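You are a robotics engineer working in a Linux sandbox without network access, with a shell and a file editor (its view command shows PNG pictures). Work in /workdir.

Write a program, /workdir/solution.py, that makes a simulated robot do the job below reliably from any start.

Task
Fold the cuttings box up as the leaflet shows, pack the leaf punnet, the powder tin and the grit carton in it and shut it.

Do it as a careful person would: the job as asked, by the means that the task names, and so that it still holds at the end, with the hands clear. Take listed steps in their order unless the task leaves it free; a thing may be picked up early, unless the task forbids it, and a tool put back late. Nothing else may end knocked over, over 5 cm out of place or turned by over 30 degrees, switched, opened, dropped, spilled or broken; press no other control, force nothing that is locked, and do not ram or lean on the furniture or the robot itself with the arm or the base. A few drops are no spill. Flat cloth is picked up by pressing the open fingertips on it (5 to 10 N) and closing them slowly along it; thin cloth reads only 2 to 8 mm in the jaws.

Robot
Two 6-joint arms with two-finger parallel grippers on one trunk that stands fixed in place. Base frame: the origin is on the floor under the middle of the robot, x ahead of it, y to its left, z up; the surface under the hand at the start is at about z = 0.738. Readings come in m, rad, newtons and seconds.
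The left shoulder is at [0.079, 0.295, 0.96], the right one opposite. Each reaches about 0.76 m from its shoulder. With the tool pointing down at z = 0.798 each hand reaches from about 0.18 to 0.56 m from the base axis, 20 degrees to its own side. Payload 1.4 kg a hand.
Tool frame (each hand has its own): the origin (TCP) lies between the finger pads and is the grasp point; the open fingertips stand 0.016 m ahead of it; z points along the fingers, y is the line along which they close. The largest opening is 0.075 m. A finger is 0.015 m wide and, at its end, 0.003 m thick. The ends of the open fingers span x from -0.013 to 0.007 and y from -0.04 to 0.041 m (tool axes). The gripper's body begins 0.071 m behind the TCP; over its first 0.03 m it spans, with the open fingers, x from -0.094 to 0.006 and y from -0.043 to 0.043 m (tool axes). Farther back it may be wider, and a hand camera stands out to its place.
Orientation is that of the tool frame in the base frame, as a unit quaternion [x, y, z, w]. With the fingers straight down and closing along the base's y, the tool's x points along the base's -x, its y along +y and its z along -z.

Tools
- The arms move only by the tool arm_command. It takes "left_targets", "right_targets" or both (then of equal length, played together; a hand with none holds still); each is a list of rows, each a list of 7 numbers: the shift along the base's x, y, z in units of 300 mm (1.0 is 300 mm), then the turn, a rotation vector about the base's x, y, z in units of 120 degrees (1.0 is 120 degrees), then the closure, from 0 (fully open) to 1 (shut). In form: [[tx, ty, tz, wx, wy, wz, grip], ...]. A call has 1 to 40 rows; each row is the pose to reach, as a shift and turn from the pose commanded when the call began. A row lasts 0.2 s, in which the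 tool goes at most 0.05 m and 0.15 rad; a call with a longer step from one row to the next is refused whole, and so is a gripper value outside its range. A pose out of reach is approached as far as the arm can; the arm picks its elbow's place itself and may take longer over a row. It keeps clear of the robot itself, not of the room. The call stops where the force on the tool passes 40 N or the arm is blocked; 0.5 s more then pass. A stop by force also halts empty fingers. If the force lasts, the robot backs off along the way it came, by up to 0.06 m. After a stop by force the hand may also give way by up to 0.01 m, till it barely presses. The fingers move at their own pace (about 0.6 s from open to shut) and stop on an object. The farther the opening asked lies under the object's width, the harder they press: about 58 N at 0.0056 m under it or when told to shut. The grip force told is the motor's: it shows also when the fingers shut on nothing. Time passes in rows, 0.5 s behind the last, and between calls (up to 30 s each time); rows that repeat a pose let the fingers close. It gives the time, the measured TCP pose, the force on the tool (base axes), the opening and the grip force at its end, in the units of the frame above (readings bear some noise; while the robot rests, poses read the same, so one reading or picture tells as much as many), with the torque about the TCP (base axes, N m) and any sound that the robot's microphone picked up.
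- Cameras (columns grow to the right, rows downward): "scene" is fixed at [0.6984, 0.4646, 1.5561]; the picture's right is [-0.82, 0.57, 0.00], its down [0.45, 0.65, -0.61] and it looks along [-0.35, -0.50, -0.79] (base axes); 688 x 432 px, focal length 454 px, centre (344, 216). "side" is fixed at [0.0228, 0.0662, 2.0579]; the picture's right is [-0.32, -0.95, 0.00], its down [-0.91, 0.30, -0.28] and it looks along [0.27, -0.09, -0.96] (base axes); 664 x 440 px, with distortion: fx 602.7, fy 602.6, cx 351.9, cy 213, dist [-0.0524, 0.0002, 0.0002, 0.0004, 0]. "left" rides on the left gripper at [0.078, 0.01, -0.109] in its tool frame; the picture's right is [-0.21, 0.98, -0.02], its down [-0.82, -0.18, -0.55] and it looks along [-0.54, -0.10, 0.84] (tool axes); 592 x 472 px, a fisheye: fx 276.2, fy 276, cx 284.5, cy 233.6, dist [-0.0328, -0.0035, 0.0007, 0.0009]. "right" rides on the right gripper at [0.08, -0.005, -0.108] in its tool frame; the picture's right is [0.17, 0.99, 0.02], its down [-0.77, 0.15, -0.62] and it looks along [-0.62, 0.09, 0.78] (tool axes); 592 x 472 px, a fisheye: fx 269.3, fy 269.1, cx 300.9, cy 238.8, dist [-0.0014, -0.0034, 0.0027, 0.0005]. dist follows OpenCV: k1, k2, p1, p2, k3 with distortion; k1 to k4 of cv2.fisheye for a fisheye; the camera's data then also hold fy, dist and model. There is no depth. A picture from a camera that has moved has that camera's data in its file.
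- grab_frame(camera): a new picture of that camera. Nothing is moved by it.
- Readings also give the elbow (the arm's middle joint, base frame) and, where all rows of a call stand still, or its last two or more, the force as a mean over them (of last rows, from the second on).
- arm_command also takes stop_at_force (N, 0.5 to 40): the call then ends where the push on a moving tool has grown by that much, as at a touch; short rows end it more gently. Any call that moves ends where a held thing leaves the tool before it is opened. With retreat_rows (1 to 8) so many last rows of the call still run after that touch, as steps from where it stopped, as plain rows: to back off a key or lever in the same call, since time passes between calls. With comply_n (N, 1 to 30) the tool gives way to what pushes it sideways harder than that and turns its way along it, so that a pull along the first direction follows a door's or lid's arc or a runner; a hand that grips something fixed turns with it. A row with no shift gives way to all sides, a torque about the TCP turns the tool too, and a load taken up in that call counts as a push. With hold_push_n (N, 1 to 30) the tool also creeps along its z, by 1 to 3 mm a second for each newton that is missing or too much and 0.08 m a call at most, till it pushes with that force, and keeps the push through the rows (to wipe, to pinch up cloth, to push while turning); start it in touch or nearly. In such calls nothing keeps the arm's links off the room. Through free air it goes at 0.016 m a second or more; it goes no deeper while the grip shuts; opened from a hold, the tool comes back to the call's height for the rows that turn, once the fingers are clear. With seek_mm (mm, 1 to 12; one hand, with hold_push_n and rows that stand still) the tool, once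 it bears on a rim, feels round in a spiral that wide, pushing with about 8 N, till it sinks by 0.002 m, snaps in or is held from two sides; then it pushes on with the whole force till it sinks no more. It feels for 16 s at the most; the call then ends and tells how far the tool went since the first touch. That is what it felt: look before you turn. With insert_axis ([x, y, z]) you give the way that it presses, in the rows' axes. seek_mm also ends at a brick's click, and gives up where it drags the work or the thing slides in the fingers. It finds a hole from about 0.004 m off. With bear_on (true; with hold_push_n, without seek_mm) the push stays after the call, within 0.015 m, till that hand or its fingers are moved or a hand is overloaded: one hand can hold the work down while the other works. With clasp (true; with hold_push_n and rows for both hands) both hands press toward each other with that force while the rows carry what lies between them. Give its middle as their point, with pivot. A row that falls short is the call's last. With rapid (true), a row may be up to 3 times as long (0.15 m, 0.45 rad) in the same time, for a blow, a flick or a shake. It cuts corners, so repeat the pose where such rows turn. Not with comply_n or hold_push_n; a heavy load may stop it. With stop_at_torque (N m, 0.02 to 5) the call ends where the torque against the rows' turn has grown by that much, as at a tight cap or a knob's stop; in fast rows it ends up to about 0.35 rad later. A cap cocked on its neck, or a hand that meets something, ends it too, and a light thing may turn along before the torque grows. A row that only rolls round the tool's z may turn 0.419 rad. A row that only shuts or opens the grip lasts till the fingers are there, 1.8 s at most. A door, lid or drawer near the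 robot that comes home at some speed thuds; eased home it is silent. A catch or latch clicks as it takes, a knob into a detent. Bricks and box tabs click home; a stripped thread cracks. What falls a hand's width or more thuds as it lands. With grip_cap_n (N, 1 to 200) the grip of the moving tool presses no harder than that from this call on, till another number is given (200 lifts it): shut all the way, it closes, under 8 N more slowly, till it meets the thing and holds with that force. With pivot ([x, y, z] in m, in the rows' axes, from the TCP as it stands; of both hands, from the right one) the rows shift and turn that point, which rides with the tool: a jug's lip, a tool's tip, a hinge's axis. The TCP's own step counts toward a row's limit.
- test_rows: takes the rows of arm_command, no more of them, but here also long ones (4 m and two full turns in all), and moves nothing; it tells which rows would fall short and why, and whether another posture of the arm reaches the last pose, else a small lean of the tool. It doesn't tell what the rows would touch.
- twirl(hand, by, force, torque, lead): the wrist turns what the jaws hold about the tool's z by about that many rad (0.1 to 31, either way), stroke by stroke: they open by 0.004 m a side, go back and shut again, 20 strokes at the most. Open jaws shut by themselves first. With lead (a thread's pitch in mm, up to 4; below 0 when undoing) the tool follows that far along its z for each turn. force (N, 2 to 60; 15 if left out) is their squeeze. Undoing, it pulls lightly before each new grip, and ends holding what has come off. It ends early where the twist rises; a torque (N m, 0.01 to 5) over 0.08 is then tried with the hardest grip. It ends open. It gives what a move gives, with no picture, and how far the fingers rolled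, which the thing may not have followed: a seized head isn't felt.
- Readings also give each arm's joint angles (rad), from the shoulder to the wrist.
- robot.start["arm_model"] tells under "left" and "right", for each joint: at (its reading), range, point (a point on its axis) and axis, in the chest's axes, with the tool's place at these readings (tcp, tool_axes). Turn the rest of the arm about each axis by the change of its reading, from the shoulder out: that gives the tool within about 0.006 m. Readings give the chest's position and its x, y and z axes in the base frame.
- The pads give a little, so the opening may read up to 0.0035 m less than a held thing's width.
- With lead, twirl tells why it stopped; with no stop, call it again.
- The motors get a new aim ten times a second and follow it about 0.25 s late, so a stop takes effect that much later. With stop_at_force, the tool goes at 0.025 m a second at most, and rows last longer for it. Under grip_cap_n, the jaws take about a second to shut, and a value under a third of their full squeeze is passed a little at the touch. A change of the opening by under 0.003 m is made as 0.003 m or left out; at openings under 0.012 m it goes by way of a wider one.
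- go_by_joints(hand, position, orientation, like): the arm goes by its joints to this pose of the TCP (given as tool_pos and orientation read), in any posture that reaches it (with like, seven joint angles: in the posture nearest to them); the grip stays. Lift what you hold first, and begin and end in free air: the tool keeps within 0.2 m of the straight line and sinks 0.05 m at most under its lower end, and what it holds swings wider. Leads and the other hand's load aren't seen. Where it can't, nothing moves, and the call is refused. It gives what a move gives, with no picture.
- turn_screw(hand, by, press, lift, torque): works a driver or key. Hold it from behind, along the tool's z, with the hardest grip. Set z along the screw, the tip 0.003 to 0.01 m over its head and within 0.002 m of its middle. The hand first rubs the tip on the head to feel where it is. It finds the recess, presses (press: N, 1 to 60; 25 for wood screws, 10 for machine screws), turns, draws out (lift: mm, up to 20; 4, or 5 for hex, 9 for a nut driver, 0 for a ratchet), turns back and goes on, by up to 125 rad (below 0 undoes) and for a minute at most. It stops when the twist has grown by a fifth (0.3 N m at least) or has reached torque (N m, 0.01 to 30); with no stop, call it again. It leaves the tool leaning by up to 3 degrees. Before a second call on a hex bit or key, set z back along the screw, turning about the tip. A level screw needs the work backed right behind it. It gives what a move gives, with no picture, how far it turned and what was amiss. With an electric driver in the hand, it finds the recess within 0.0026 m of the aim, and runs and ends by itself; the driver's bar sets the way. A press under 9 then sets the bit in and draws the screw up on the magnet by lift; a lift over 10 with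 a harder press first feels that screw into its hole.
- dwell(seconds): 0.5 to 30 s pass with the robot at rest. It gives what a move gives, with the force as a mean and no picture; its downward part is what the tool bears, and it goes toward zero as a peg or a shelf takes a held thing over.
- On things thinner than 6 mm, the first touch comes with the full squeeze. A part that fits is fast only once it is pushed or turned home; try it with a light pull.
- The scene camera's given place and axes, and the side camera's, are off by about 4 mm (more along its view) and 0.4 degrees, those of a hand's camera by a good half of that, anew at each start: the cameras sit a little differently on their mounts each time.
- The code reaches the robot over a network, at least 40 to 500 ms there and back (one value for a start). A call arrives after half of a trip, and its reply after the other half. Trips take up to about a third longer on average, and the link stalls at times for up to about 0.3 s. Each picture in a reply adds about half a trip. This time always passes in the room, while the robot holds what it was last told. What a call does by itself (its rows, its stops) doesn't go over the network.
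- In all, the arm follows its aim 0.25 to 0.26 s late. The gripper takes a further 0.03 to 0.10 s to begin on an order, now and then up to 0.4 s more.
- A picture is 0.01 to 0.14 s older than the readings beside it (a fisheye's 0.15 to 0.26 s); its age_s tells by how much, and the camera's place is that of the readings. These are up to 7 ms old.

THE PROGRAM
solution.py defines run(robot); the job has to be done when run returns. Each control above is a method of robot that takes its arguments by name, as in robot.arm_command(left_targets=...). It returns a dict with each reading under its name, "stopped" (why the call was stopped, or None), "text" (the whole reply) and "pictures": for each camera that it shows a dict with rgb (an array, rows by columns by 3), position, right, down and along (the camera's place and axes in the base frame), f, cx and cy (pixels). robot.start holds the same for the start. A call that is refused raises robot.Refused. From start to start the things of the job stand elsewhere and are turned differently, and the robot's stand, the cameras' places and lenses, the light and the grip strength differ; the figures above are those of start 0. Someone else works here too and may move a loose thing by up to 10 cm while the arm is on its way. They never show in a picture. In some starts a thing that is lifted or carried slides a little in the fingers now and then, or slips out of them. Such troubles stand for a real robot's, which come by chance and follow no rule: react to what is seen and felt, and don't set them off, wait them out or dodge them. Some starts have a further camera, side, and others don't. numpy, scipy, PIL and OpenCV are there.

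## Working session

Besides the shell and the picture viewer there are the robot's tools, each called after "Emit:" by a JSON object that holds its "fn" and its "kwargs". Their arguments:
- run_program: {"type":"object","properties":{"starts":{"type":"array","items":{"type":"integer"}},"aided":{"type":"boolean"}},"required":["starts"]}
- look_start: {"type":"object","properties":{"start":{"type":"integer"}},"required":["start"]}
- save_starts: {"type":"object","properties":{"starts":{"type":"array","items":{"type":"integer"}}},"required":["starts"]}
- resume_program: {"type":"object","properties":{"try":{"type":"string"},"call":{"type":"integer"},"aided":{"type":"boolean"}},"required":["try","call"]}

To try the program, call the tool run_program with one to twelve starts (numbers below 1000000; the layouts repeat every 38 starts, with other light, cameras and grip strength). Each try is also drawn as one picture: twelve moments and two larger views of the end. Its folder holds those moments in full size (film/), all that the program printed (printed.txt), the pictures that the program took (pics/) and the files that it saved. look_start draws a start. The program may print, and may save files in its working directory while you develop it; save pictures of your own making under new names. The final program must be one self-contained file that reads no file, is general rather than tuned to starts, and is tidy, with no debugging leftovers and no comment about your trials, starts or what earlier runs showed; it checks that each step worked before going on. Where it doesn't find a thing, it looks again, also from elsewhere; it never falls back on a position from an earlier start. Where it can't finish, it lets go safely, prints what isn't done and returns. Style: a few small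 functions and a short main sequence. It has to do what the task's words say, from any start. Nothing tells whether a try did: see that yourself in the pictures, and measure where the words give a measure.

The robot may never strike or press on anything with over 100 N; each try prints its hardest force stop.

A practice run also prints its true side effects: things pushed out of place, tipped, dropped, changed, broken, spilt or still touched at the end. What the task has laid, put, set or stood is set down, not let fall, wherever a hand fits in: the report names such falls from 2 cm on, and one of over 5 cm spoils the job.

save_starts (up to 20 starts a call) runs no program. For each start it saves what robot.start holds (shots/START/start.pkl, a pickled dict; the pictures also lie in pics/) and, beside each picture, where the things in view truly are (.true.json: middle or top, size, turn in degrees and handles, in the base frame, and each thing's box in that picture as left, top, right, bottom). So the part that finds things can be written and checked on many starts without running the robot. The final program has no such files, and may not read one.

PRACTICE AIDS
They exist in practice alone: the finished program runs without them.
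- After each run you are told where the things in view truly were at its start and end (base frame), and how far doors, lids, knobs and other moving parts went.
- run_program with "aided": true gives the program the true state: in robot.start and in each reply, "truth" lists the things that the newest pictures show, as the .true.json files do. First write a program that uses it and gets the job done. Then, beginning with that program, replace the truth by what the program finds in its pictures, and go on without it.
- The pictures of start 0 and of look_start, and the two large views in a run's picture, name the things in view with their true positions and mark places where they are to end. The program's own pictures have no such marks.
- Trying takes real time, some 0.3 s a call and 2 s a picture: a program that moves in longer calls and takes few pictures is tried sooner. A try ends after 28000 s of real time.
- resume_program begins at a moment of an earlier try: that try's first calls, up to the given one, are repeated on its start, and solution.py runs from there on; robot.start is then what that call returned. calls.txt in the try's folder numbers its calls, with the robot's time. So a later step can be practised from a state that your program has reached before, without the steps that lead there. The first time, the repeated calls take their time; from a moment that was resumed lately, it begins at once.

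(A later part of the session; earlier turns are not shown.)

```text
truly, parts that move: cuttings box right lid wing turns from 90 (shut) to 0 (open) degrees: 0 at the start, 0 to 172 on the way, 93 at the end; cuttings box right front ear turns from 90 (shut) to 0 (open) degrees: -0 at the start, -71.5 to 142.6 on the way, 89.6 at the end; cuttings box right back ear turns from 90 (shut) to 0 (open) degrees: 0 at the start, -71.5 to 142.9 on the way, 89.5 at the end; cuttings box right side turns from 90 (shut) to 0 (open) degrees: -0 at the start, -0 to 158.7 on the way, 89.7 at the end; cuttings box wall top turns from 90 (shut) to 0 (open) degrees: -0 at the start, -0 to 98.1 on the way, 87.1 at the end; cuttings box inner wall turns from 90 (shut) to 0 (open) degrees: -0 at the start, -0 to 111.3 on the way, 92.1 at the end; cuttings box front wall turns from 90 (shut) to 0 (open) degrees: -0 at the start, -0.1 to 90.5 on the way, 89.4 at the end; cuttings box lid turns from 90 (shut) to 0 (open) degrees: -0 at the start, -0 to 94.9 on the way, 94.7 at the end
The box is folded, packed and shut.

start 523: the program ran to its end; ended at 1024 s after 393 calls; force stops 0; side effects: none; picture: runs/093_start523/film.png
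truly, at the start (base frame, m): cuttings box middle [0.404, 0.09, 0.732], turned 118.0 degrees; leaf punnet middle [0.314, 0.231, 0.741], turned -163.0 degrees; cuttings box inside top [0.402, 0.089, 0.733], turned 118.0 degrees; powder tin middle [0.439, 0.278, 0.74], turned -8.0 degrees; grit carton middle [0.398, -0.414, 0.741], turned 55.0 degrees; cuttings box left lid wing middle [0.282, -0.082, 0.732], turned to 0.0 degrees (shut 90.0, open 0.0); cuttings box lid middle [0.241, 0.005, 0.732], turned to -0.0 degrees (shut 90.0, open 0.0); cuttings box right side middle [0.354, 0.185, 0.732], turned to 0.0 degrees (shut 90.0, open 0.0); cuttings box lid flap middle [0.165, -0.035, 0.732], turned to -0.0 degrees (shut 90.0, open 0.0); cuttings box left back ear middle [0.37, -0.048, 0.732], turned to 0.0 degrees (shut 90.0, open 0.0); cuttings box right back ear middle [0.271, 0.141, 0.732], turned to 0.0 degrees (shut 90.0, open 0.0); cuttings box back wall middle [0.32, 0.046, 0.732], turned to -0.0 degrees (shut 90.0, open 0.0); cuttings box right front ear middle [0.438, 0.229, 0.732], turned to -0.0 degrees (shut 90.0, open 0.0); cuttings box right lid wing middle [0.193, 0.088, 0.732], turned to 0.0 degrees (shut 90.0, open 0.0); cuttings box left side middle [0.454, -0.005, 0.732], turned to -0.0 degrees (shut 90.0, open 0.0); cuttings box front wall middle [0.488, 0.134, 0.732], turned to -0.0 degrees (shut 90.0, open 0.0)
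truly, at the end (base frame, m): cuttings box middle [0.376, 0.062, 0.732], turned -177.0 degrees; leaf punnet middle [0.411, 0.058, 0.744], turned 94.0 degrees; cuttings box inside top [0.376, 0.06, 0.733], turned -177.0 degrees; powder tin middle [0.344, 0.089, 0.743], turned -95.0 degrees; grit carton middle [0.338, 0.04, 0.744], turned 1.0 degrees; cuttings box wall top middle [0.373, 0.128, 0.783], turned to 87.0 degrees (shut 90.0, open 0.0); cuttings box front wall middle [0.372, 0.131, 0.758], turned to 89.4 degrees (shut 90.0, open 0.0); cuttings box inner wall middle [0.373, 0.124, 0.758], turned to 92.2 degrees (shut 90.0, open 0.0); cuttings box right front ear middle [0.32, 0.125, 0.758], turned to 89.6 degrees (shut 90.0, open 0.0); cuttings box left front ear middle [0.425, 0.13, 0.758], turned to 89.6 degrees (shut 90.0, open 0.0); cuttings box lid flap middle [0.373, 0.12, 0.757], turned to 85.4 degrees (shut 90.0, open 0.0); cuttings box lid middle [0.376, 0.055, 0.781], turned to 94.4 degrees (shut 90.0, open 0.0); cuttings box right side middle [0.294, 0.058, 0.758], turned to 89.7 degrees (shut 90.0, open 0.0); cuttings box right lid wing middle [0.3, 0.053, 0.761], turned to 91.5 degrees (shut 90.0, open 0.0); cuttings box left side middle [0.457, 0.066, 0.758], turned to 89.7 degrees (shut 90.0, open 0.0); cuttings box left lid wing middle [0.452, 0.061, 0.761], turned to 92.3 degrees (shut 90.0, open 0.0)
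truly, parts that move: cuttings box left lid wing turns from 90 (shut) to 0 (open) degrees: 0 at the start, 0 to 172 on the way, 92.3 at the end; cuttings box lid turns from 90 (shut) to 0 (open) degrees: -0 at the start, -0.8 to 94.6 on the way, 94.4 at the end; cuttings box right side turns from 90 (shut) to 0 (open) degrees: 0 at the start, 0 to 157.8 on the way, 89.7 at the end; cuttings box lid flap turns from 90 (shut) to 0 (open) degrees: -0 at the start, -0 to 135.6 on the way, 85.4 at the end; cuttings box left back ear turns from 90 (shut) to 0 (open) degrees: 0 at the start, -30.1 to 143.1 on the way, 89.5 at the end; cuttings box right back ear turns from 90 (shut) to 0 (open) degrees: 0 at the start, -68.7 to 143.2 on the way, 89.5 at the end; cuttings box back wall turns from 90 (shut) to 0 (open) degrees: -0 at the start, -1.3 to 90.5 on the way, 87.7 at the end; cuttings box right front ear turns from 90 (shut) to 0 (open) degrees: -0 at the start, -68.7 to 142.9 on the way, 89.6 at the end
The box is folded, packed and shut.

start 524: the program ran to its end; ended at 1006 s after 390 calls; force stops 0; side effects: none; picture: runs/093_start524/film.png
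truly, at the start (base frame, m): cuttings box middle [0.472, -0.025, 0.736], turned 105.0 degrees; leaf punnet middle [0.271, -0.468, 0.745], turned -178.0 degrees; cuttings box inside top [0.47, -0.026, 0.738], turned 105.0 degrees; powder tin middle [0.406, 0.31, 0.745], turned 136.0 degrees; grit carton middle [0.316, 0.231, 0.745], turned 78.0 degrees; cuttings box lid middle [0.294, -0.073, 0.736], turned to 0.0 degrees (shut 90.0, open 0.0); cuttings box left lid wing middle [0.315, -0.166, 0.736], turned to 0.0 degrees (shut 90.0, open 0.0); cuttings box back wall middle [0.38, -0.05, 0.736], turned to -0.0 degrees (shut 90.0, open 0.0); cuttings box left back ear middle [0.408, -0.153, 0.736], turned to 0.0 degrees (shut 90.0, open 0.0); cuttings box right back ear middle [0.353, 0.054, 0.736], turned to 0.0 degrees (shut 90.0, open 0.0); cuttings box lid flap middle [0.212, -0.094, 0.736], turned to 0.0 degrees (shut 90.0, open 0.0); cuttings box right side middle [0.444, 0.078, 0.736], turned to -0.0 degrees (shut 90.0, open 0.0); cuttings box right lid wing middle [0.266, 0.019, 0.736], turned to 0.0 degrees (shut 90.0, open 0.0); cuttings box left side middle [0.499, -0.129, 0.736], turned to -0.0 degrees (shut 90.0, open 0.0); cuttings box right front ear middle [0.536, 0.103, 0.736], turned to -0.0 degrees (shut 90.0, open 0.0); cuttings box front wall middle [0.563, -0.001, 0.736], turned to -0.0 degrees (shut 90.0, open 0.0)
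truly, at the end (base frame, m): cuttings box middle [0.382, 0.049, 0.736], turned 180.0 degrees; leaf punnet middle [0.417, 0.045, 0.748], turned -89.0 degrees; cuttings box inside top [0.382, 0.047, 0.738], turned 180.0 degrees; powder tin middle [0.35, 0.077, 0.748], turned 40.0 degrees; grit carton middle [0.348, 0.023, 0.748], turned 180.0 degrees; cuttings box wall top middle [0.382, 0.115, 0.787], turned to 87.3 degrees (shut 90.0, open 0.0); cuttings box front wall middle [0.382, 0.118, 0.762], turned to 89.4 degrees (shut 90.0, open 0.0); cuttings box right front ear middle [0.33, 0.115, 0.762], turned to 89.6 degrees (shut 90.0, open 0.0); cuttings box inner wall middle [0.382, 0.111, 0.762], turned to 91.9 degrees (shut 90.0, open 0.0); cuttings box lid flap middle [0.382, 0.107, 0.761], turned to 85.1 degrees (shut 90.0, open 0.0); cuttings box left front ear middle [0.435, 0.115, 0.762], turned to 89.6 degrees (shut 90.0, open 0.0); cuttings box lid middle [0.382, 0.042, 0.784], turned to 94.7 degrees (shut 90.0, open 0.0); cuttings box right side middle [0.301, 0.049, 0.762], turned to 89.7 degrees (shut 90.0, open 0.0); cuttings box right lid wing middle [0.305, 0.044, 0.765], turned to 89.2 degrees (shut 90.0, open 0.0); cuttings box left side middle [0.464, 0.049, 0.762], turned to 89.7 degrees (shut 90.0, open 0.0); cuttings box left lid wing middle [0.458, 0.044, 0.765], turned to 94.7 degrees (shut 90.0, open 0.0)
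truly, parts that move: cuttings box lid turns from 90 (shut) to 0 (open) degrees: 0 at the start, -0.9 to 94.8 on the way, 94.7 at the end; cuttings box left lid wing turns from 90 (shut) to 0 (open) degrees: 0 at the start, 0 to 172 on the way, 94.7 at the end; cuttings box back wall turns from 90 (shut) to 0 (open) degrees: -0 at the start, -0.8 to 90.5 on the way, 87.7 at the end; cuttings box left back ear turns from 90 (shut) to 0 (open) degrees: 0 at the start, -27.9 to 143.2 on the way, 89.5 at the end; cuttings box right back ear turns from 90 (shut) to 0 (open) degrees: 0 at the start, -69.7 to 142.8 on the way, 89.5 at the end; cuttings box lid flap turns from 90 (shut) to 0 (open) degrees: 0 at the start, 0 to 135 on the way, 85.1 at the end; cuttings box right side turns from 90 (shut) to 0 (open) degrees: -0 at the start, -0 to 158.1 on the way, 89.7 at the end; cuttings box right lid wing turns from 90 (shut) to 0 (open) degrees: 0 at the start, 0 to 172 on the way, 89.2 at the end
The box is folded, packed and shut.

start 525: the program ran to its end; ended at 1075 s after 374 calls; force stops 0; side effects: none; picture: runs/093_start525/film.png
truly, at the start (base frame, m): cuttings box middle [0.483, 0.041, 0.747], turned 7.0 degrees; leaf punnet middle [0.474, 0.398, 0.756], turned 26.0 degrees; cuttings box inside top [0.483, 0.043, 0.749], turned 7.0 degrees; powder tin middle [0.533, -0.423, 0.757], turned 126.0 degrees; grit carton middle [0.329, 0.396, 0.755], turned -179.0 degrees; cuttings box left front ear middle [0.389, -0.067, 0.747], turned to -0.0 degrees (shut 90.0, open 0.0); cuttings box left side middle [0.377, 0.028, 0.747], turned to -0.0 degrees (shut 90.0, open 0.0); cuttings box left lid wing middle [0.364, 0.215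, 0.747], turned to 0.0 degrees (shut 90.0, open 0.0); cuttings box left back ear middle [0.365, 0.121, 0.747], turned to 0.0 degrees (shut 90.0, open 0.0); cuttings box lid middle [0.46, 0.224, 0.747], turned to 0.0 degrees (shut 90.0, open 0.0); cuttings box lid flap middle [0.449, 0.308, 0.747], turned to 0.0 degrees (shut 90.0, open 0.0); cuttings box back wall middle [0.471, 0.135, 0.747], turned to -0.0 degrees (shut 90.0, open 0.0); cuttings box front wall middle [0.495, -0.053, 0.747], turned to -0.0 degrees (shut 90.0, open 0.0); cuttings box wall top middle [0.499, -0.081, 0.747], turned to -0.0 degrees (shut 90.0, open 0.0); cuttings box inner wall middle [0.503, -0.11, 0.747], turned to -0.0 degrees (shut 90.0, open 0.0); cuttings box right lid wing middle [0.555, 0.239, 0.747], turned to 0.0 degrees (shut 90.0, open 0.0)
truly, at the end (base frame, m): cuttings box middle [0.396, -0.047, 0.747], turned -1.0 degrees; leaf punnet middle [0.432, -0.032, 0.759], turned -92.0 degrees; cuttings box inside top [0.396, -0.046, 0.749], turned -1.0 degrees; powder tin middle [0.36, -0.074, 0.76], turned -131.0 degrees; grit carton middle [0.366, -0.02, 0.758], turned 179.0 degrees; cuttings box wall top middle [0.394, -0.113, 0.798], turned to 87.5 degrees (shut 90.0, open 0.0); cuttings box front wall middle [0.394, -0.117, 0.773], turned to 89.4 degrees (shut 90.0, open 0.0); cuttings box left front ear middle [0.342, -0.112, 0.773], turned to 89.6 degrees (shut 90.0, open 0.0); cuttings box inner wall middle [0.394, -0.109, 0.773], turned to 91.7 degrees (shut 90.0, open 0.0); cuttings box lid flap middle [0.394, -0.105, 0.771], turned to 84.7 degrees (shut 90.0, open 0.0); cuttings box right front ear middle [0.446, -0.114, 0.773], turned to 89.6 degrees (shut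 90.0, open 0.0); cuttings box lid middle [0.396, -0.04, 0.795], turned to 95.1 degrees (shut 90.0, open 0.0); cuttings box left side middle [0.314, -0.045, 0.773], turned to 89.8 degrees (shut 90.0, open 0.0); cuttings box left lid wing middle [0.319, -0.04, 0.776], turned to 89.9 degrees (shut 90.0, open 0.0); cuttings box right side middle [0.477, -0.049, 0.773], turned to 89.8 degrees (shut 90.0, open 0.0); cuttings box right lid wing middle [0.471, -0.044, 0.776], turned to 95.8 degrees (shut 90.0, open 0.0)
truly, parts that move: cuttings box left front ear turns from 90 (shut) to 0 (open) degrees: -0 at the start, -68.4 to 143.4 on the way, 89.6 at the end; cuttings box left side turns from 90 (shut) to 0 (open) degrees: -0 at the start, -0 to 157.7 on the way, 89.8 at the end; cuttings box left lid wing turns from 90 (shut) to 0 (open) degrees: 0 at the start, 0 to 172 on the way, 89.9 at the end; cuttings box left back ear turns from 90 (shut) to 0 (open) degrees: 0 at the start, -68.4 to 143 on the way, 89.7 at the end; cuttings box lid turns from 90 (shut) to 0 (open) degrees: 0 at the start, -0.7 to 95.1 on the way, 95.1 at the end; cuttings box lid flap turns from 90 (shut) to 0 (open) degrees: 0 at the start, 0 to 134.6 on the way, 84.7 at the end; cuttings box back wall turns from 90 (shut) to 0 (open) degrees: -0 at the start, -1.9 to 90.5 on the way, 87.9 at the end; cuttings box front wall turns from 90 (shut) to 0 (open) degrees: -0 at the start, -0.1 to 90.5 on the way, 89.4 at the end
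The box is folded, packed and shut.

start 526: the program ran to its end; ended at 1104 s after 364 calls; force stops 0; side effects: none; picture: runs/093_start526/film.png
truly, at the start (base frame, m): cuttings box middle [0.285, 0.034, 0.739], turned 148.0 degrees; leaf punnet middle [0.252, -0.388, 0.748], turned 0.0 degrees; cuttings box inside top [0.284, 0.033, 0.74], turned 148.0 degrees; powder tin middle [0.539, 0.268, 0.748], turned 77.0 degrees; grit carton middle [0.495, 0.092, 0.748], turned 156.0 degrees; cuttings box inner wall middle [0.366, 0.163, 0.739], turned to -0.0 degrees (shut 90.0, open 0.0); cuttings box wall top middle [0.351, 0.139, 0.739], turned to -0.0 degrees (shut 90.0, open 0.0); cuttings box front wall middle [0.335, 0.114, 0.739], turned to -0.0 degrees (shut 90.0, open 0.0); cuttings box left back ear middle [0.325, -0.103, 0.739], turned to 0.0 degrees (shut 90.0, open 0.0); cuttings box right front ear middle [0.245, 0.172, 0.739], turned to -0.0 degrees (shut 90.0, open 0.0); cuttings box left lid wing middle [0.266, -0.175, 0.739], turned to 0.0 degrees (shut 90.0, open 0.0); cuttings box left front ear middle [0.426, 0.057, 0.739], turned to -0.0 degrees (shut 90.0, open 0.0); cuttings box back wall middle [0.234, -0.046, 0.739], turned to -0.0 degrees (shut 90.0, open 0.0); cuttings box lid middle [0.186, -0.122, 0.739], turned to -0.0 degrees (shut 90.0, open 0.0); cuttings box left side middle [0.375, -0.023, 0.739], turned to -0.0 degrees (shut 90.0, open 0.0); cuttings box right side middle [0.194, 0.091, 0.739], turned to -0.0 degrees (shut 90.0, open 0.0)
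truly, at the end (base frame, m): cuttings box middle [0.385, 0.043, 0.739], turned -178.0 degrees; leaf punnet middle [0.419, 0.042, 0.751], turned 92.0 degrees; cuttings box inside top [0.385, 0.042, 0.74], turned -178.0 degrees; grit carton middle [0.345, 0.025, 0.751], turned -177.0 degrees; cuttings box wall top middle [0.382, 0.109, 0.79], turned to 85.9 degrees (shut 90.0, open 0.0); cuttings box front wall middle [0.382, 0.113, 0.764], turned to 89.4 degrees (shut 90.0, open 0.0); cuttings box right front ear middle [0.33, 0.107, 0.764], turned to 89.6 degrees (shut 90.0, open 0.0); cuttings box inner wall middle [0.382, 0.106, 0.765], turned to 93.3 degrees (shut 90.0, open 0.0); cuttings box lid flap middle [0.383, 0.101, 0.763], turned to 85.1 degrees (shut 90.0, open 0.0); cuttings box left front ear middle [0.434, 0.112, 0.764], turned to 89.6 degrees (shut 90.0, open 0.0); cuttings box lid middle [0.385, 0.036, 0.787], turned to 94.7 degrees (shut 90.0, open 0.0); box leaflet middle [0.646, -0.208, 0.87], turned -99.0 degrees; cuttings box right side middle [0.303, 0.04, 0.764], turned to 89.7 degrees (shut 90.0, open 0.0); cuttings box right lid wing middle [0.308, 0.035, 0.768], turned to 90.0 degrees (shut 90.0, open 0.0); cuttings box left side middle [0.467, 0.047, 0.764], turned to 89.7 degrees (shut 90.0, open 0.0); cuttings box left lid wing middle [0.46, 0.042, 0.768], turned to 95.7 degrees (shut 90.0, open 0.0)
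truly, parts that move: cuttings box inner wall turns from 90 (shut) to 0 (open) degrees: -0 at the start, -0 to 115.7 on the way, 93.3 at the end; cuttings box wall top turns from 90 (shut) to 0 (open) degrees: -0 at the start, -0 to 97.6 on the way, 85.9 at the end; cuttings box front wall turns from 90 (shut) to 0 (open) degrees: -0 at the start, -0.1 to 90.5 on the way, 89.4 at the end; cuttings box left back ear turns from 90 (shut) to 0 (open) degrees: 0 at the start, -28.8 to 143.3 on the way, 89.5 at the end; cuttings box right front ear turns from 90 (shut) to 0 (open) degrees: -0 at the start, -72.1 to 142.8 on the way, 89.6 at the end; cuttings box left lid wing turns from 90 (shut) to 0 (open) degrees: 0 at the start, 0 to 172 on the way, 95.7 at the end; cuttings box left front ear turns from 90 (shut) to 0 (open) degrees: -0 at the start, -28.9 to 143.4 on the way, 89.6 at the end; cuttings box back wall turns from 90 (shut) to 0 (open) degrees: -0 at the start, -1.8 to 90.5 on the way, 87.7 at the end
The box is folded, packed and shut.

start 527: the program ran to its end; ended at 1082 s after 419 calls; force stops 0; side effects: none; picture: runs/093_start527/film.png
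truly, at the start (base frame, m): cuttings box middle [0.477, -0.219, 0.748], turned -31.0 degrees; leaf punnet middle [0.479, 0.185, 0.757], turned 150.0 degrees; cuttings box inside top [0.477, -0.218, 0.75], turned -31.0 degrees; powder tin middle [0.319, -0.499, 0.757], turned 99.0 degrees; grit carton middle [0.372, 0.317, 0.757], turned 125.0 degrees; cuttings box left front ear middle [0.336, -0.245, 0.748], turned to -0.0 degrees (shut 90.0, open 0.0); cuttings box left side middle [0.385, -0.163, 0.748], turned to -0.0 degrees (shut 90.0, open 0.0); cuttings box front wall middle [0.427, -0.3, 0.748], turned to -0.0 degrees (shut 90.0, open 0.0); cuttings box wall top middle [0.412, -0.325, 0.748], turned to -0.0 degrees (shut 90.0, open 0.0); cuttings box inner wall middle [0.397, -0.349, 0.748], turned to -0.0 degrees (shut 90.0, open 0.0); cuttings box left back ear middle [0.435, -0.083, 0.748], turned to 0.0 degrees (shut 90.0, open 0.0); cuttings box left lid wing middle [0.492, -0.01, 0.748], turned to 0.0 degrees (shut 90.0, open 0.0); cuttings box back wall middle [0.526, -0.139, 0.748], turned to -0.0 degrees (shut 90.0, open 0.0); cuttings box right front ear middle [0.518, -0.356, 0.748], turned to -0.0 degrees (shut 90.0, open 0.0); cuttings box right side middle [0.568, -0.275, 0.748], turned to -0.0 degrees (shut 90.0, open 0.0); cuttings box lid middle [0.573, -0.062, 0.748], turned to 0.0 degrees (shut 90.0, open 0.0)
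truly, at the end (base frame, m): cuttings box middle [0.377, -0.08, 0.748], turned -2.0 degrees; leaf punnet middle [0.411, -0.081, 0.76], turned 88.0 degrees; powder tin middle [0.346, -0.109, 0.76], turned -136.0 degrees; grit carton middle [0.337, -0.061, 0.76], turned -179.0 degrees; cuttings box wall top middle [0.375, -0.146, 0.799], turned to 86.9 degrees (shut 90.0, open 0.0); cuttings box front wall middle [0.375, -0.15, 0.774], turned to 89.4 degrees (shut 90.0, open 0.0); cuttings box inner wall middle [0.375, -0.142, 0.774], turned to 92.3 degrees (shut 90.0, open 0.0); cuttings box left front ear middle [0.323, -0.144, 0.774], turned to 89.6 degrees (shut 90.0, open 0.0); cuttings box lid flap middle [0.375, -0.138, 0.772], turned to 84.6 degrees (shut 90.0, open 0.0); cuttings box right front ear middle [0.427, -0.148, 0.774], turned to 89.6 degrees (shut 90.0, open 0.0); cuttings box lid middle [0.378, -0.073, 0.796], turned to 95.1 degrees (shut 90.0, open 0.0); cuttings box left side middle [0.296, -0.077, 0.774], turned to 89.8 degrees (shut 90.0, open 0.0); cuttings box left lid wing middle [0.301, -0.073, 0.777], turned to 91.3 degrees (shut 90.0, open 0.0); cuttings box right side middle [0.459, -0.083, 0.774], turned to 89.7 degrees (shut 90.0, open 0.0); cuttings box right lid wing middle [0.454, -0.078, 0.777], turned to 91.1 degrees (shut 90.0, open 0.0); cuttings box left back ear middle [0.327, -0.012, 0.774], turned to 89.5 degrees (shut 90.0, open 0.0)
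truly, parts that move: cuttings box left front ear turns from 90 (shut) to 0 (open) degrees: -0 at the start, -67.7 to 143.1 on the way, 89.6 at the end; cuttings box left side turns from 90 (shut) to 0 (open) degrees: -0 at the start, -0 to 157.6 on the way, 89.8 at the end; cuttings box front wall turns from 90 (shut) to 0 (open) degrees: -0 at the start, -0.1 to 90.5 on the way, 89.4 at the end; cuttings box wall top turns from 90 (shut) to 0 (open) degrees: -0 at the start, -0 to 97.2 on the way, 86.9 at the end; cuttings box inner wall turns from 90 (shut) to 0 (open) degrees: -0 at the start, -0 to 112.6 on the way, 92.3 at the end; cuttings box left back ear turns from 90 (shut) to 0 (open) degrees: 0 at the start, -67.7 to 142.9 on the way, 89.5 at the end; cuttings box left lid wing turns from 90 (shut) to 0 (open) degrees: 0 at the start, 0 to 172 on the way, 91.3 at the end; cuttings box back wall turns from 90 (shut) to 0 (open) degrees: -0 at the start, -2 to 90.5 on the way, 87.8 at the end
The box is folded, packed and shut.

start 528: the program ran to its end; ended at 1168 s after 430 calls; force stops 0; side effects: none; picture: runs/093_start528/film.png
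truly, at the start (base frame, m): cuttings box middle [0.487, 0.015, 0.734], turned 173.0 degrees; leaf punnet middle [0.445, -0.424, 0.743], turned 23.0 degrees; cuttings box inside top [0.487, 0.013, 0.735], turned 173.0 degrees; powder tin middle [0.548, 0.298, 0.742], turned -131.0 degrees; grit carton middle [0.482, 0.394, 0.743], turned 149.0 degrees; cuttings box right back ear middle [0.37, -0.065, 0.734], turned to 0.0 degrees (shut 90.0, open 0.0); cuttings box right lid wing middle [0.369, -0.159, 0.734], turned to 0.0 degrees (shut 90.0, open 0.0); cuttings box right side middle [0.381, 0.028, 0.734], turned to -0.0 degrees (shut 90.0, open 0.0); cuttings box back wall middle [0.476, -0.079, 0.734], turned to -0.0 degrees (shut 90.0, open 0.0); cuttings box lid middle [0.465, -0.168, 0.734], turned to 0.0 degrees (shut 90.0, open 0.0); cuttings box right front ear middle [0.393, 0.123, 0.734], turned to -0.0 degrees (shut 90.0, open 0.0); cuttings box lid flap middle [0.454, -0.252, 0.734], turned to 0.0 degrees (shut 90.0, open 0.0); cuttings box wall top middle [0.503, 0.138, 0.734], turned to -0.0 degrees (shut 90.0, open 0.0); cuttings box left lid wing middle [0.56, -0.183, 0.734], turned to 0.0 degrees (shut 90.0, open 0.0); cuttings box front wall middle [0.499, 0.109, 0.734], turned to -0.0 degrees (shut 90.0, open 0.0); cuttings box inner wall middle [0.506, 0.166, 0.734], turned to -0.0 degrees (shut 90.0, open 0.0)
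truly, at the end (base frame, m): cuttings box middle [0.412, 0.043, 0.734], turned -180.0 degrees; leaf punnet middle [0.445, 0.037, 0.746], turned 90.0 degrees; cuttings box inside top [0.412, 0.042, 0.735], turned -180.0 degrees; powder tin middle [0.378, 0.077, 0.745], turned 143.0 degrees; grit carton middle [0.377, 0.021, 0.746], turned -179.0 degrees; cuttings box wall top middle [0.411, 0.109, 0.785], turned to 86.6 degrees (shut 90.0, open 0.0); cuttings box right front ear middle [0.359, 0.109, 0.76], turned to 89.6 degrees (shut 90.0, open 0.0); cuttings box front wall middle [0.411, 0.113, 0.759], turned to 89.4 degrees (shut 90.0, open 0.0); cuttings box inner wall middle [0.411, 0.106, 0.76], turned to 92.6 degrees (shut 90.0, open 0.0); cuttings box lid flap middle [0.411, 0.101, 0.76], turned to 85.6 degrees (shut 90.0, open 0.0); cuttings box left front ear middle [0.463, 0.11, 0.76], turned to 89.6 degrees (shut 90.0, open 0.0); cuttings box right side middle [0.33, 0.043, 0.759], turned to 89.6 degrees (shut 90.0, open 0.0); cuttings box lid middle [0.412, 0.036, 0.783], turned to 94.1 degrees (shut 90.0, open 0.0); cuttings box right lid wing middle [0.335, 0.038, 0.764], turned to 90.1 degrees (shut 90.0, open 0.0); cuttings box right back ear middle [0.359, -0.023, 0.759], turned to 89.5 degrees (shut 90.0, open 0.0); cuttings box back wall middle [0.412, -0.027, 0.759], turned to 87.6 degrees (shut 90.0, open 0.0)
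truly, parts that move: cuttings box right back ear turns from 90 (shut) to 0 (open) degrees: 0 at the start, -70.5 to 143 on the way, 89.5 at the end; cuttings box right lid wing turns from 90 (shut) to 0 (open) degrees: 0 at the start, 0 to 172 on the way, 90.1 at the end; cuttings box right side turns from 90 (shut) to 0 (open) degrees: -0 at the start, -0 to 158.4 on the way, 89.6 at the end; cuttings box back wall turns from 90 (shut) to 0 (open) degrees: -0 at the start, -0.8 to 90.5 on the way, 87.6 at the end; cuttings box lid turns from 90 (shut) to 0 (open) degrees: 0 at the start, -0.9 to 94.1 on the way, 94.1 at the end; cuttings box right front ear turns from 90 (shut) to 0 (open) degrees: -0 at the start, -70.6 to 142.6 on the way, 89.6 at the end; cuttings box lid flap turns from 90 (shut) to 0 (open) degrees: 0 at the start, 0 to 136.4 on the way, 85.6 at the end; cuttings box wall top turns from 90 (shut) to 0 (open) degrees: -0 at the start, -0 to 97.5 on the way, 86.6 at the end
The box is folded, packed and shut.

start 529: the program ran to its end; ended at 1599 s after 611 calls; force stops 0; side effects: none; picture: runs/093_start529/film.png
truly, at the start (base frame, m): cuttings box middle [0.521, -0.132, 0.74], turned 30.0 degrees; leaf punnet middle [0.52, -0.411, 0.749], turned -152.0 degrees; cuttings box inside top [0.52, -0.13, 0.741], turned 30.0 degrees; powder tin middle [0.295, 0.063, 0.749], turned -131.0 degrees; grit carton middle [0.36, 0.26, 0.748], turned 63.0 degrees; cuttings box lid flap middle [0.386, 0.101, 0.74], turned to 0.0 degrees (shut 90.0, open 0.0); cuttings box left lid wing middle [0.343, -0.018, 0.74], turned to 0.0 degrees (shut 90.0, open 0.0); cuttings box lid middle [0.428, 0.027, 0.74], turned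 to 0.0 degrees (shut 90.0, open 0.0); cuttings box right lid wing middle [0.51, 0.078, 0.74], turned to 0.0 degrees (shut 90.0, open 0.0); cuttings box left back ear middle [0.381, -0.104, 0.74], turned to 0.0 degrees (shut 90.0, open 0.0); cuttings box back wall middle [0.473, -0.05, 0.74], turned to -0.0 degrees (shut 90.0, open 0.0); cuttings box left side middle [0.428, -0.186, 0.74], turned to -0.0 degrees (shut 90.0, open 0.0); cuttings box right back ear middle [0.566, 0.003, 0.74], turned to 0.0 degrees (shut 90.0, open 0.0); cuttings box left front ear middle [0.476, -0.268, 0.74], turned to -0.0 degrees (shut 90.0, open 0.0); cuttings box front wall middle [0.568, -0.214, 0.74], turned to -0.0 degrees (shut 90.0, open 0.0); cuttings box wall top middle [0.583, -0.239, 0.74], turned to -0.0 degrees (shut 90.0, open 0.0)
truly, at the end (base frame, m): cuttings box middle [0.378, -0.137, 0.74], turned -16.0 degrees; leaf punnet middle [0.406, -0.156, 0.752], turned -109.0 degrees; powder tin middle [0.336, -0.111, 0.752], turned -167.0 degrees; grit carton middle [0.333, -0.159, 0.751], turned -10.0 degrees; cuttings box wall top middle [0.359, -0.2, 0.791], turned to 85.6 degrees (shut 90.0, open 0.0); cuttings box lid flap middle [0.362, -0.192, 0.782], turned to 91.1 degrees (shut 90.0, open 0.0); cuttings box front wall middle [0.358, -0.203, 0.765], turned to 89.4 degrees (shut 90.0, open 0.0); cuttings box inner wall middle [0.36, -0.196, 0.766], turned to 93.6 degrees (shut 90.0, open 0.0); cuttings box right front ear middle [0.41, -0.215, 0.766], turned to 89.6 degrees (shut 90.0, open 0.0); cuttings box left front ear middle [0.309, -0.185, 0.766], turned to 89.6 degrees (shut 90.0, open 0.0); cuttings box lid middle [0.38, -0.129, 0.797], turned to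 87.2 degrees (shut 90.0, open 0.0); cuttings box right lid wing middle [0.452, -0.155, 0.778], turned to 91.5 degrees (shut 90.0, open 0.0); cuttings box left lid wing middle [0.305, -0.113, 0.778], turned to 91.8 degrees (shut 90.0, open 0.0); cuttings box right side middle [0.456, -0.16, 0.765], turned to 89.1 degrees (shut 90.0, open 0.0); cuttings box left side middle [0.299, -0.114, 0.765], turned to 89.4 degrees (shut 90.0, open 0.0); cuttings box back wall middle [0.397, -0.069, 0.765], turned to 87.1 degrees (shut 90.0, open 0.0)
truly, parts that move: cuttings box lid flap turns from 90 (shut) to 0 (open) degrees: 0 at the start, 0 to 137.9 on the way, 91.1 at the end; cuttings box left lid wing turns from 90 (shut) to 0 (open) degrees: 0 at the start, 0 to 172 on the way, 91.8 at the end; cuttings box lid turns from 90 (shut) to 0 (open) degrees: 0 at the start, 0 to 89.3 on the way, 87.2 at the end; cuttings box right lid wing turns from 90 (shut) to 0 (open) degrees: 0 at the start, 0 to 172 on the way, 91.5 at the end; cuttings box left back ear turns from 90 (shut) to 0 (open) degrees: 0 at the start, -69 to 142.6 on the way, 89.4 at the end; cuttings box back wall turns from 90 (shut) to 0 (open) degrees: -0 at the start, -1.3 to 87.4 on the way, 87.1 at the end; cuttings box left side turns from 90 (shut) to 0 (open) degrees: -0 at the start, -0 to 157.9 on the way, 89.4 at the end; cuttings box right back ear turns from 90 (shut) to 0 (open) degrees: 0 at the start, -27.9 to 143.2 on the way, 89.4 at the end
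Stopped: the lid is not shut. Not done: back wall up and lid shut.

start 530: the program ran to its end; ended at 1436 s after 541 calls; force stops 0; side effects: flat box lid is still touched; picture: runs/093_start530/film.png
truly, at the start (base frame, m): cuttings box middle [0.45, -0.024, 0.751], turned 43.0 degrees; leaf punnet middle [0.434, 0.347, 0.76], turned 147.0 degrees; cuttings box inside top [0.449, -0.023, 0.753], turned 43.0 degrees; powder tin middle [0.311, -0.272, 0.76], turned 28.0 degrees; grit carton middle [0.362, 0.253, 0.759], turned -13.0 degrees; cuttings box lid flap middle [0.267, 0.173, 0.751], turned to 0.0 degrees (shut 90.0, open 0.0); cuttings box lid middle [0.325, 0.111, 0.751], turned to 0.0 degrees (shut 90.0, open 0.0); cuttings box left back ear middle [0.308, -0.028, 0.751], turned to 0.0 degrees (shut 90.0, open 0.0); cuttings box right lid wing middle [0.393, 0.178, 0.751], turned to 0.0 degrees (shut 90.0, open 0.0); cuttings box left lid wing middle [0.252, 0.047, 0.751], turned to 0.0 degrees (shut 90.0, open 0.0); cuttings box left side middle [0.372, -0.097, 0.751], turned to -0.0 degrees (shut 90.0, open 0.0); cuttings box back wall middle [0.386, 0.045, 0.751], turned to -0.0 degrees (shut 90.0, open 0.0); cuttings box right back ear middle [0.464, 0.118, 0.751], turned to 0.0 degrees (shut 90.0, open 0.0); cuttings box left front ear middle [0.437, -0.167, 0.751], turned to -0.0 degrees (shut 90.0, open 0.0); cuttings box right side middle [0.529, 0.049, 0.751], turned to -0.0 degrees (shut 90.0, open 0.0); cuttings box front wall middle [0.515, -0.094, 0.751], turned to -0.0 degrees (shut 90.0, open 0.0)
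truly, at the end (base frame, m): cuttings box middle [0.383, -0.567, 0.751], turned 8.0 degrees; leaf punnet middle [0.419, -0.53, 0.763], turned 93.0 degrees; cuttings box inside top [0.382, -0.565, 0.753], turned 8.0 degrees; powder tin middle [0.345, -0.572, 0.763], turned 121.0 degrees; grit carton middle [0.335, -0.528, 0.762], turned 12.0 degrees; cuttings box lid flap middle [0.361, -0.402, 0.88], turned to 74.8 degrees (shut 90.0, open 0.0); cuttings box lid middle [0.363, -0.417, 0.81], turned to 59.1 degrees (shut 90.0, open 0.0); cuttings box right lid wing middle [0.445, -0.421, 0.821], turned to 76.6 degrees (shut 90.0, open 0.0); cuttings box left lid wing middle [0.286, -0.443, 0.821], turned to 83.2 degrees (shut 90.0, open 0.0); cuttings box wall top middle [0.391, -0.632, 0.803], turned to 87.2 degrees (shut 90.0, open 0.0); cuttings box back wall middle [0.37, -0.473, 0.752], turned to 2.2 degrees (shut 90.0, open 0.0); cuttings box inner wall middle [0.391, -0.629, 0.777], turned to 92.0 degrees (shut 90.0, open 0.0); cuttings box front wall middle [0.392, -0.636, 0.777], turned to 89.4 degrees (shut 90.0, open 0.0); cuttings box right back ear middle [0.426, -0.491, 0.777], turned to 81.3 degrees (shut 90.0, open 0.0); cuttings box left back ear middle [0.32, -0.505, 0.777], turned to 82.1 degrees (shut 90.0, open 0.0); cuttings box left front ear middle [0.339, -0.639, 0.777], turned to 89.6 degrees (shut 90.0, open 0.0)
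truly, parts that move: cuttings box lid flap turns from 90 (shut) to 0 (open) degrees: 0 at the start, 0 to 134.6 on the way, 74.8 at the end; cuttings box lid turns from 90 (shut) to 0 (open) degrees: 0 at the start, 0 to 98.6 on the way, 59.1 at the end; cuttings box left back ear turns from 90 (shut) to 0 (open) degrees: 0 at the start, -69.8 to 143 on the way, 82.1 at the end; cuttings box right lid wing turns from 90 (shut) to 0 (open) degrees: 0 at the start, 0 to 172 on the way, 76.6 at the end; cuttings box left lid wing turns from 90 (shut) to 0 (open) degrees: 0 at the start, 0 to 172 on the way, 83.2 at the end; cuttings box left side turns from 90 (shut) to 0 (open) degrees: -0 at the start, -0 to 158.1 on the way, 89.1 at the end; cuttings box back wall turns from 90 (shut) to 0 (open) degrees: -0 at the start, -0.8 to 14.1 on the way, 2.2 at the end; cuttings box right back ear turns from 90 (shut) to 0 (open) degrees: 0 at the start, -53.3 to 142.9 on the way, 81.3 at the end
Stopped: row 1 steps farther than a row can; nothing moved. Not done: back wall up and lid shut.

start 531: the program ran to its end; ended at 1350 s after 533 calls; force stops 0; side effects: none; picture: runs/093_start531/film.png
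truly, at the start (base frame, m): cuttings box middle [0.396, -0.005, 0.744], turned 141.0 degrees; leaf punnet middle [0.262, 0.27, 0.753], turned -132.0 degrees; cuttings box inside top [0.395, -0.006, 0.745], turned 141.0 degrees; powder tin middle [0.412, -0.409, 0.753], turned -28.0 degrees; grit carton middle [0.451, 0.335, 0.752], turned -150.0 degrees; cuttings box right front ear middle [0.374, 0.137, 0.744], turned to -0.0 degrees (shut 90.0, open 0.0); cuttings box right side middle [0.314, 0.063, 0.744], turned to -0.0 degrees (shut 90.0, open 0.0); cuttings box lid middle [0.279, -0.147, 0.744], turned to 0.0 degrees (shut 90.0, open 0.0); cuttings box back wall middle [0.336, -0.078, 0.744], turned to -0.0 degrees (shut 90.0, open 0.0); cuttings box left lid wing middle [0.352, -0.21, 0.744], turned to 0.0 degrees (shut 90.0, open 0.0); cuttings box left back ear middle [0.419, -0.146, 0.744], turned to 0.0 degrees (shut 90.0, open 0.0); cuttings box right lid wing middle [0.203, -0.088, 0.744], turned to 0.0 degrees (shut 90.0, open 0.0); cuttings box lid flap middle [0.225, -0.213, 0.744], turned to 0.0 degrees (shut 90.0, open 0.0); cuttings box right back ear middle [0.254, -0.01, 0.744], turned to 0.0 degrees (shut 90.0, open 0.0); cuttings box front wall middle [0.457, 0.068, 0.744], turned to -0.0 degrees (shut 90.0, open 0.0); cuttings box wall top middle [0.475, 0.091, 0.744], turned to -0.0 degrees (shut 90.0, open 0.0)
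truly, at the end (base frame, m): cuttings box middle [0.36, 0.249, 0.744], turned -149.0 degrees; leaf punnet middle [0.392, 0.249, 0.756], turned 116.0 degrees; grit carton middle [0.305, 0.258, 0.755], turned -156.0 degrees; cuttings box wall top middle [0.326, 0.306, 0.795], turned to 86.6 degrees (shut 90.0, open 0.0); cuttings box lid flap middle [0.331, 0.298, 0.791], turned to 91.9 degrees (shut 90.0, open 0.0); cuttings box front wall middle [0.325, 0.309, 0.769], turned to 89.5 degrees (shut 90.0, open 0.0); cuttings box inner wall middle [0.328, 0.303, 0.77], turned to 92.9 degrees (shut 90.0, open 0.0); cuttings box left front ear middle [0.372, 0.333, 0.77], turned to 89.6 degrees (shut 90.0, open 0.0); cuttings box right front ear middle [0.282, 0.279, 0.769], turned to 89.6 degrees (shut 90.0, open 0.0); cuttings box lid middle [0.365, 0.242, 0.803], turned to 85.2 degrees (shut 90.0, open 0.0); box leaflet middle [0.744, -0.117, 0.875], turned -78.0 degrees; cuttings box left lid wing middle [0.427, 0.286, 0.785], turned to 92.5 degrees (shut 90.0, open 0.0); cuttings box right lid wing middle [0.296, 0.208, 0.785], turned to 91.3 degrees (shut 90.0, open 0.0); cuttings box left side middle [0.431, 0.291, 0.769], turned to 89.1 degrees (shut 90.0, open 0.0); cuttings box right side middle [0.29, 0.207, 0.769], turned to 89.6 degrees (shut 90.0, open 0.0); cuttings box back wall middle [0.396, 0.189, 0.769], turned to 86.9 degrees (shut 90.0, open 0.0)
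truly, parts that move: cuttings box right front ear turns from 90 (shut) to 0 (open) degrees: -0 at the start, -71.6 to 143 on the way, 89.6 at the end; cuttings box right side turns from 90 (shut) to 0 (open) degrees: -0 at the start, -0 to 158.7 on the way, 89.6 at the end; cuttings box lid turns from 90 (shut) to 0 (open) degrees: 0 at the start, 0 to 92.9 on the way, 85.2 at the end; cuttings box back wall turns from 90 (shut) to 0 (open) degrees: -0 at the start, -1.4 to 90.5 on the way, 86.9 at the end; cuttings box left lid wing turns from 90 (shut) to 0 (open) degrees: 0 at the start, 0 to 172 on the way, 92.5 at the end; cuttings box left back ear turns from 90 (shut) to 0 (open) degrees: 0 at the start, -28.4 to 143.1 on the way, 89.4 at the end; cuttings box right lid wing turns from 90 (shut) to 0 (open) degrees: 0 at the start, 0 to 172 on the way, 91.3 at the end; cuttings box lid flap turns from 90 (shut) to 0 (open) degrees: 0 at the start, 0 to 131.4 on the way, 91.9 at the end
Stopped: the lid is not shut. Not done: back wall up and lid shut.
```

```bash
cd /workdir; ./sm 093
```

```text
start520 layin@0:sddL sides@108:L ears@139:LL front@175:L wings@213:L packi@253:rrrL back@352:LLLLLLLL END Stopped: the lid is not shut. Not done: back wall up and
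start521 layin@0:sdL sides@109:L ears@140:LL front@176:L wings@214:LL packi@268:rrrL back@367:L END The box is folded, packed and shut.
start522 layin@0:sdL sides@109:L ears@141:LL front@177:L wings@215:L packi@255:rrL back@340:LLL END The box is folded, packed and shut.
start523 layin@0:sdL sides@98:L ears@129:LL front@165:L wings@203:L packi@243:rrL back@328:LL END The box is folded, packed and shut.
start524 layin@0:sddL sides@108:L ears@139:LL front@175:L wings@213:L packi@253:rrrL back@352:L END The box is folded, packed and shut.
start525 layin@0:sddL sides@107:L ears@138:LL front@174:L wings@211:L packi@251:rrL back@336:L END The box is folded, packed and shut.
start526 layin@0:sdL sides@110:L ears@141:LL front@177:L wings@215:L packi@255:rL back@326:L END The box is folded, packed and shut.
start527 layin@0:sddL sides@96:L ears@127:LL front@163:L wings@202:L packi@242:rrL back@327:LLL END The box is folded, packed and shut.
start528 layin@0:sdddL sides@105:L ears@137:LL front@173:L wings@210:L packi@250:r[290 put_in:1137  stopped in row 15 (left hand): the held thing left the tool; the commanded pose is now th]srL back@365:LL END The box is folded, packed and shut.
start529 layin@0:sddL sides@125:L ears@156:LL front@192:L wings@230:L packi@270:rr[341 put_in:1137  stopped in row 5 (left hand): the held thing left the tool; the commanded pose is now the]sL back@385:LLLLLLLL END Stopped: the lid is not shut. Not done: back wall up and
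start530 layin@0:sdL sides@98:L ears@129:LL front@165:L wings@203:L packi@243:ssrrL back@376:LLLLL END Stopped: row 1 steps farther than a row can; nothing mov
start531 layin@0:sddL sides@95:L ears@126:LL front@162:L wings@200:L packi@240:rrL back@325:LLLLLLL[524 raise_back_wall:1232  left hand out of reach, approached as far as the arm can: row 10 (row 10: the arm would m]L END Stopped: the lid is not shut. Not done: back wall up and
```

```bash
cd /workdir
grep "THINGS 34" runs/093_start520/log.txt | tail -1; W=170 ./lq 093_start520 352 425
```

```text
THINGS 346 punnet [445. -32.] 66x48 err[-0.  1.] 0deg; carton [377. -59.] 68x44 err[ 0. -0.] 0deg; er tin [378.  -5.] 42x40 err[-0.  3.] 17deg;
LOOK 352 err: flap=73(75) wing+=93(95) wing-=98(96)
STEP 352 back wall up and lid shut
353 start_back_wall F[-38 -66 32] off[1 2 0] w29.9
354 start_back_wall F[-38 -66 32] off[0 2 -4] w9 | inner=93
355 start_back_wall K[75 199 28] w26.0
356 start_back_wall K[75 199 28] off[2 0 -2] w2 | wing+=91
357 start_back_wall K[75 103 130] off[7 17 -4] w2 | x=408 y=-39 yaw=2 front=90 back=12 lid=40 wing+=90 tilt=10
358 start_back_wall K[75 103 130] off[7 17 -4] w2.6
359 start_back_wall K[75 157 141] w19 | x=411 y=-34 yaw=-0 front=90 ear-+=74 tilt=1
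360 start_back_wall K[90 300 160] off[1 1 -2] w19 | back=-2
361 start_back_wall F[-38 -66 70] off[2 1 0] w24 | x=412 y=-35 top=86 tilt=0
362 raise_back_wall F[0 -85 40] off[2 1 0] w0.0
363 raise_back_wall K[0 218 35] off[-2 6 0] w0 | y=-56 yaw=1 lid=16
364 raise_back_wall K[0 156 35] off[-1 3 0] w56 F[0 -72 40] off[0 -5 -6] w0 | x=411 y=-46 back=12 lid=44
365 raise_back_wall K[0 104 56] off[-1 4 2] w56 F[0 -72 40] off[1 -2 -5] w0 | y=-44 back=15 lid=91
366 raise_back_wall K[0 66 67] off[-8 10 4] w56 F[0 -72 40] off[0 -7 -7] w0 | x=412 y=-49 yaw=-0 front=90 back=36 lid=84 wing+=104 ear-+=130 wing-=102
367 raise_back_wall K[0 53 56] off[-8 12 13] w55 F[0 -72 40] off[-2 -12 -9] w0 | x=413 y=-54 back=41 lid=86 ear++=125 wing+=118 ear-+=135 wing-=112
368 tuck_lid K[0 52 57] off[-8 10 8] w56 | back=38 lid=96 wing+=131 ear-+=138 wing-=120
369 tuck_lid F[0 -18 144] off[0 2 0] w40 | x=406 y=-81 yaw=-2 back=26 lid=99 ear++=123 wing+=120 ear-+=125 wing-=118
370 tuck_lid K[0 58 62] off[2 1 -5] w56 F[0 -33 131] off[0 -2 0] w40 | x=405 y=-89 front=89 back=22 lid=88 flap=76 ear++=99 wing+=105 ear-+=98 wing-=106
371 tuck_lid K[0 58 62] off[1 0 -4] w56 F[0 -33 113] off[0 3 -1] w40 | flap=107 ear++=96 ear-+=96
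372 tuck_lid K[0 58 62] off[3 -2 -2] w56 F[0 -32 95] off[0 10 -3] w39 | back=21 flap=126 ear++=94 wing+=103 ear-+=94 wing-=104
373 tuck_lid K[0 58 62] off[3 -2 -2] w56 F[0 -37 86] off[1 6 -9] w39 | y=-90 flap=112 wing+=102 wing-=103
374 tuck_lid K[0 58 62] off[3 -2 -2] w56 F[0 -42 75] off[0 3 -11] w39 | flap=106 ear++=93
375 tuck_lid K[0 58 62] off[2 -1 -2] w56 F[0 -50 69] off[3 -5 -12] w51 | y=-92 yaw=-1 back=20 lid=87 flap=94 wing+=95 wing-=96
376 tuck_lid K[0 58 62] off[2 0 -2] w56 F[0 -45 74] off[2 -9 -6] w39 | y=-104 back=16 lid=80 flap=117
377 tuck_lid K[0 58 62] off[3 -5 0] w56 F[0 -47 56] off[1 -6 -15] w39 | y=-105 back=1 lid=99 flap=115 wing-=95
378 tuck_lid K[0 58 62] off[3 -5 0] w56 F[0 -47 56] off[1 -6 -15] w39.6
379 tuck_lid K[0 120 110] w62.0
380 tuck_lid K[0 120 110] w62.0
381 tuck_lid K[0 310 130] w62.0
382 tuck_lid F[0 -50 95] w45 | y=-104 back=8 lid=55
LOOK 388 err: x=410(406) y=-64(-104) back=62(8) lid=-2(55) flap=88(76) wing+=93(95) wing-=98(94)
389 raise_back_wall F[0 -85 40] off[-3 1 9] w0.0
390 raise_back_wall K[0 218 35] off[2 0 0] w0.0
391 raise_back_wall K[0 156 35] off[2 -2 2] w56 F[0 -72 40] off[0 3 6] w0.0
392 raise_back_wall K[0 104 56] off[1 -3 1] w56 F[0 -72 40] off[0 6 6] w0 | back=16 lid=69
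393 raise_back_wall K[0 66 67] off[2 -3 -5] w56 F[0 -72 40] off[3 8 4] w0 | y=-113 yaw=-2 back=21 lid=87
394 raise_back_wall K[0 53 56] off[3 4 -13] w56 F[0 -72 40] off[2 5 2] w0 | y=-140 yaw=-4 back=19 lid=78
395 tuck_lid K[0 52 57] off[4 5 -14] w56 | y=-141 lid=80
396 tuck_lid F[0 -18 144] w40 | y=-157 back=16 lid=65
397 tuck_lid K[0 58 62] off[1 0 -6] w56 F[0 -33 131] off[2 -2 -2] w40 | y=-158 back=14 lid=63
398 tuck_lid K[0 58 62] off[2 0 -5] w56 F[0 -33 113] off[2 3 -5] w40.0
399 tuck_lid K[0 58 62] off[3 -3 -3] w56 F[0 -32 95] off[0 11 -4] w40.0
400 tuck_lid K[0 58 62] off[3 -3 -3] w56 F[0 -37 86] off[2 9 -8] w40.0
401 tuck_lid K[0 58 62] off[3 -3 -4] w56 F[0 -42 75] off[2 5 -12] w40.0
402 tuck_lid K[0 58 62] off[3 -3 -4] w56 F[0 -50 69] off[2 -3 -12] w51.9
403 tuck_lid K[0 58 62] off[3 -3 -4] w56 F[0 -45 74] off[-1 -3 -5] w39 | x=408 y=-162 yaw=-1 back=12 wing-=88
404 tuck_lid K[0 58 62] off[4 -4 0] w56 F[0 -47 56] off[5 -7 -22] w40 | x=410 y=-166 yaw=2 back=10 lid=64 wing-=86
405 tuck_lid K[0 58 62] off[4 -4 0] w56 F[0 -47 56] off[5 -7 -22] w40.0
406 tuck_lid K[0 120 110] off[-3 0 1] w62 | lid=56
407 tuck_lid K[0 120 110] off[-3 -1 1] w62.0
408 tuck_lid K[0 310 130] w62.0
409 tuck_lid F[0 -50 95] w46.0
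LOOK 415 err: y=-131(-166) back=29(11) lid=65(56) flap=64(76) wing+=93(95) wing-=98(86)
416 raise_back_wall F[0 -85 40] off[-2 2 11] w0.0
417 raise_back_wall K[0 218 35] w0.0
418 raise_back_wall K[0 156 35] off[-2 -1 2] w56 F[0 -72 40] off[-1 4 7] w0.0
419 raise_back_wall K[0 104 56] off[1 -4 1] w56 F[0 -72 40] off[0 6 7] w0 | back=17 lid=71
420 raise_back_wall K[0 66 67] off[2 -3 -5] w56 F[0 -72 40] off[1 9 5] w0 | y=-180 yaw=-0 back=21 lid=87
421 raise_back_wall K[0 53 56] off[3 4 -13] w56 F[0 -72 40] off[2 5 2] w0 | y=-207 yaw=-1 back=19 lid=78
422 tuck_lid K[0 52 57] off[4 7 -16] w56 | lid=80
423 tuck_lid F[0 -18 144] off[0 2 2] w40 | y=-210 lid=77
424 tuck_lid K[0 58 62] off[1 1 -6] w56 F[0 -33 131] w40 | back=14 lid=88 flap=86
425 tuck_lid K[0 58 62] off[2 0 -5] w56 F[0 -33 113] off[0 6 2] w40 | back=7 lid=95 flap=108
```

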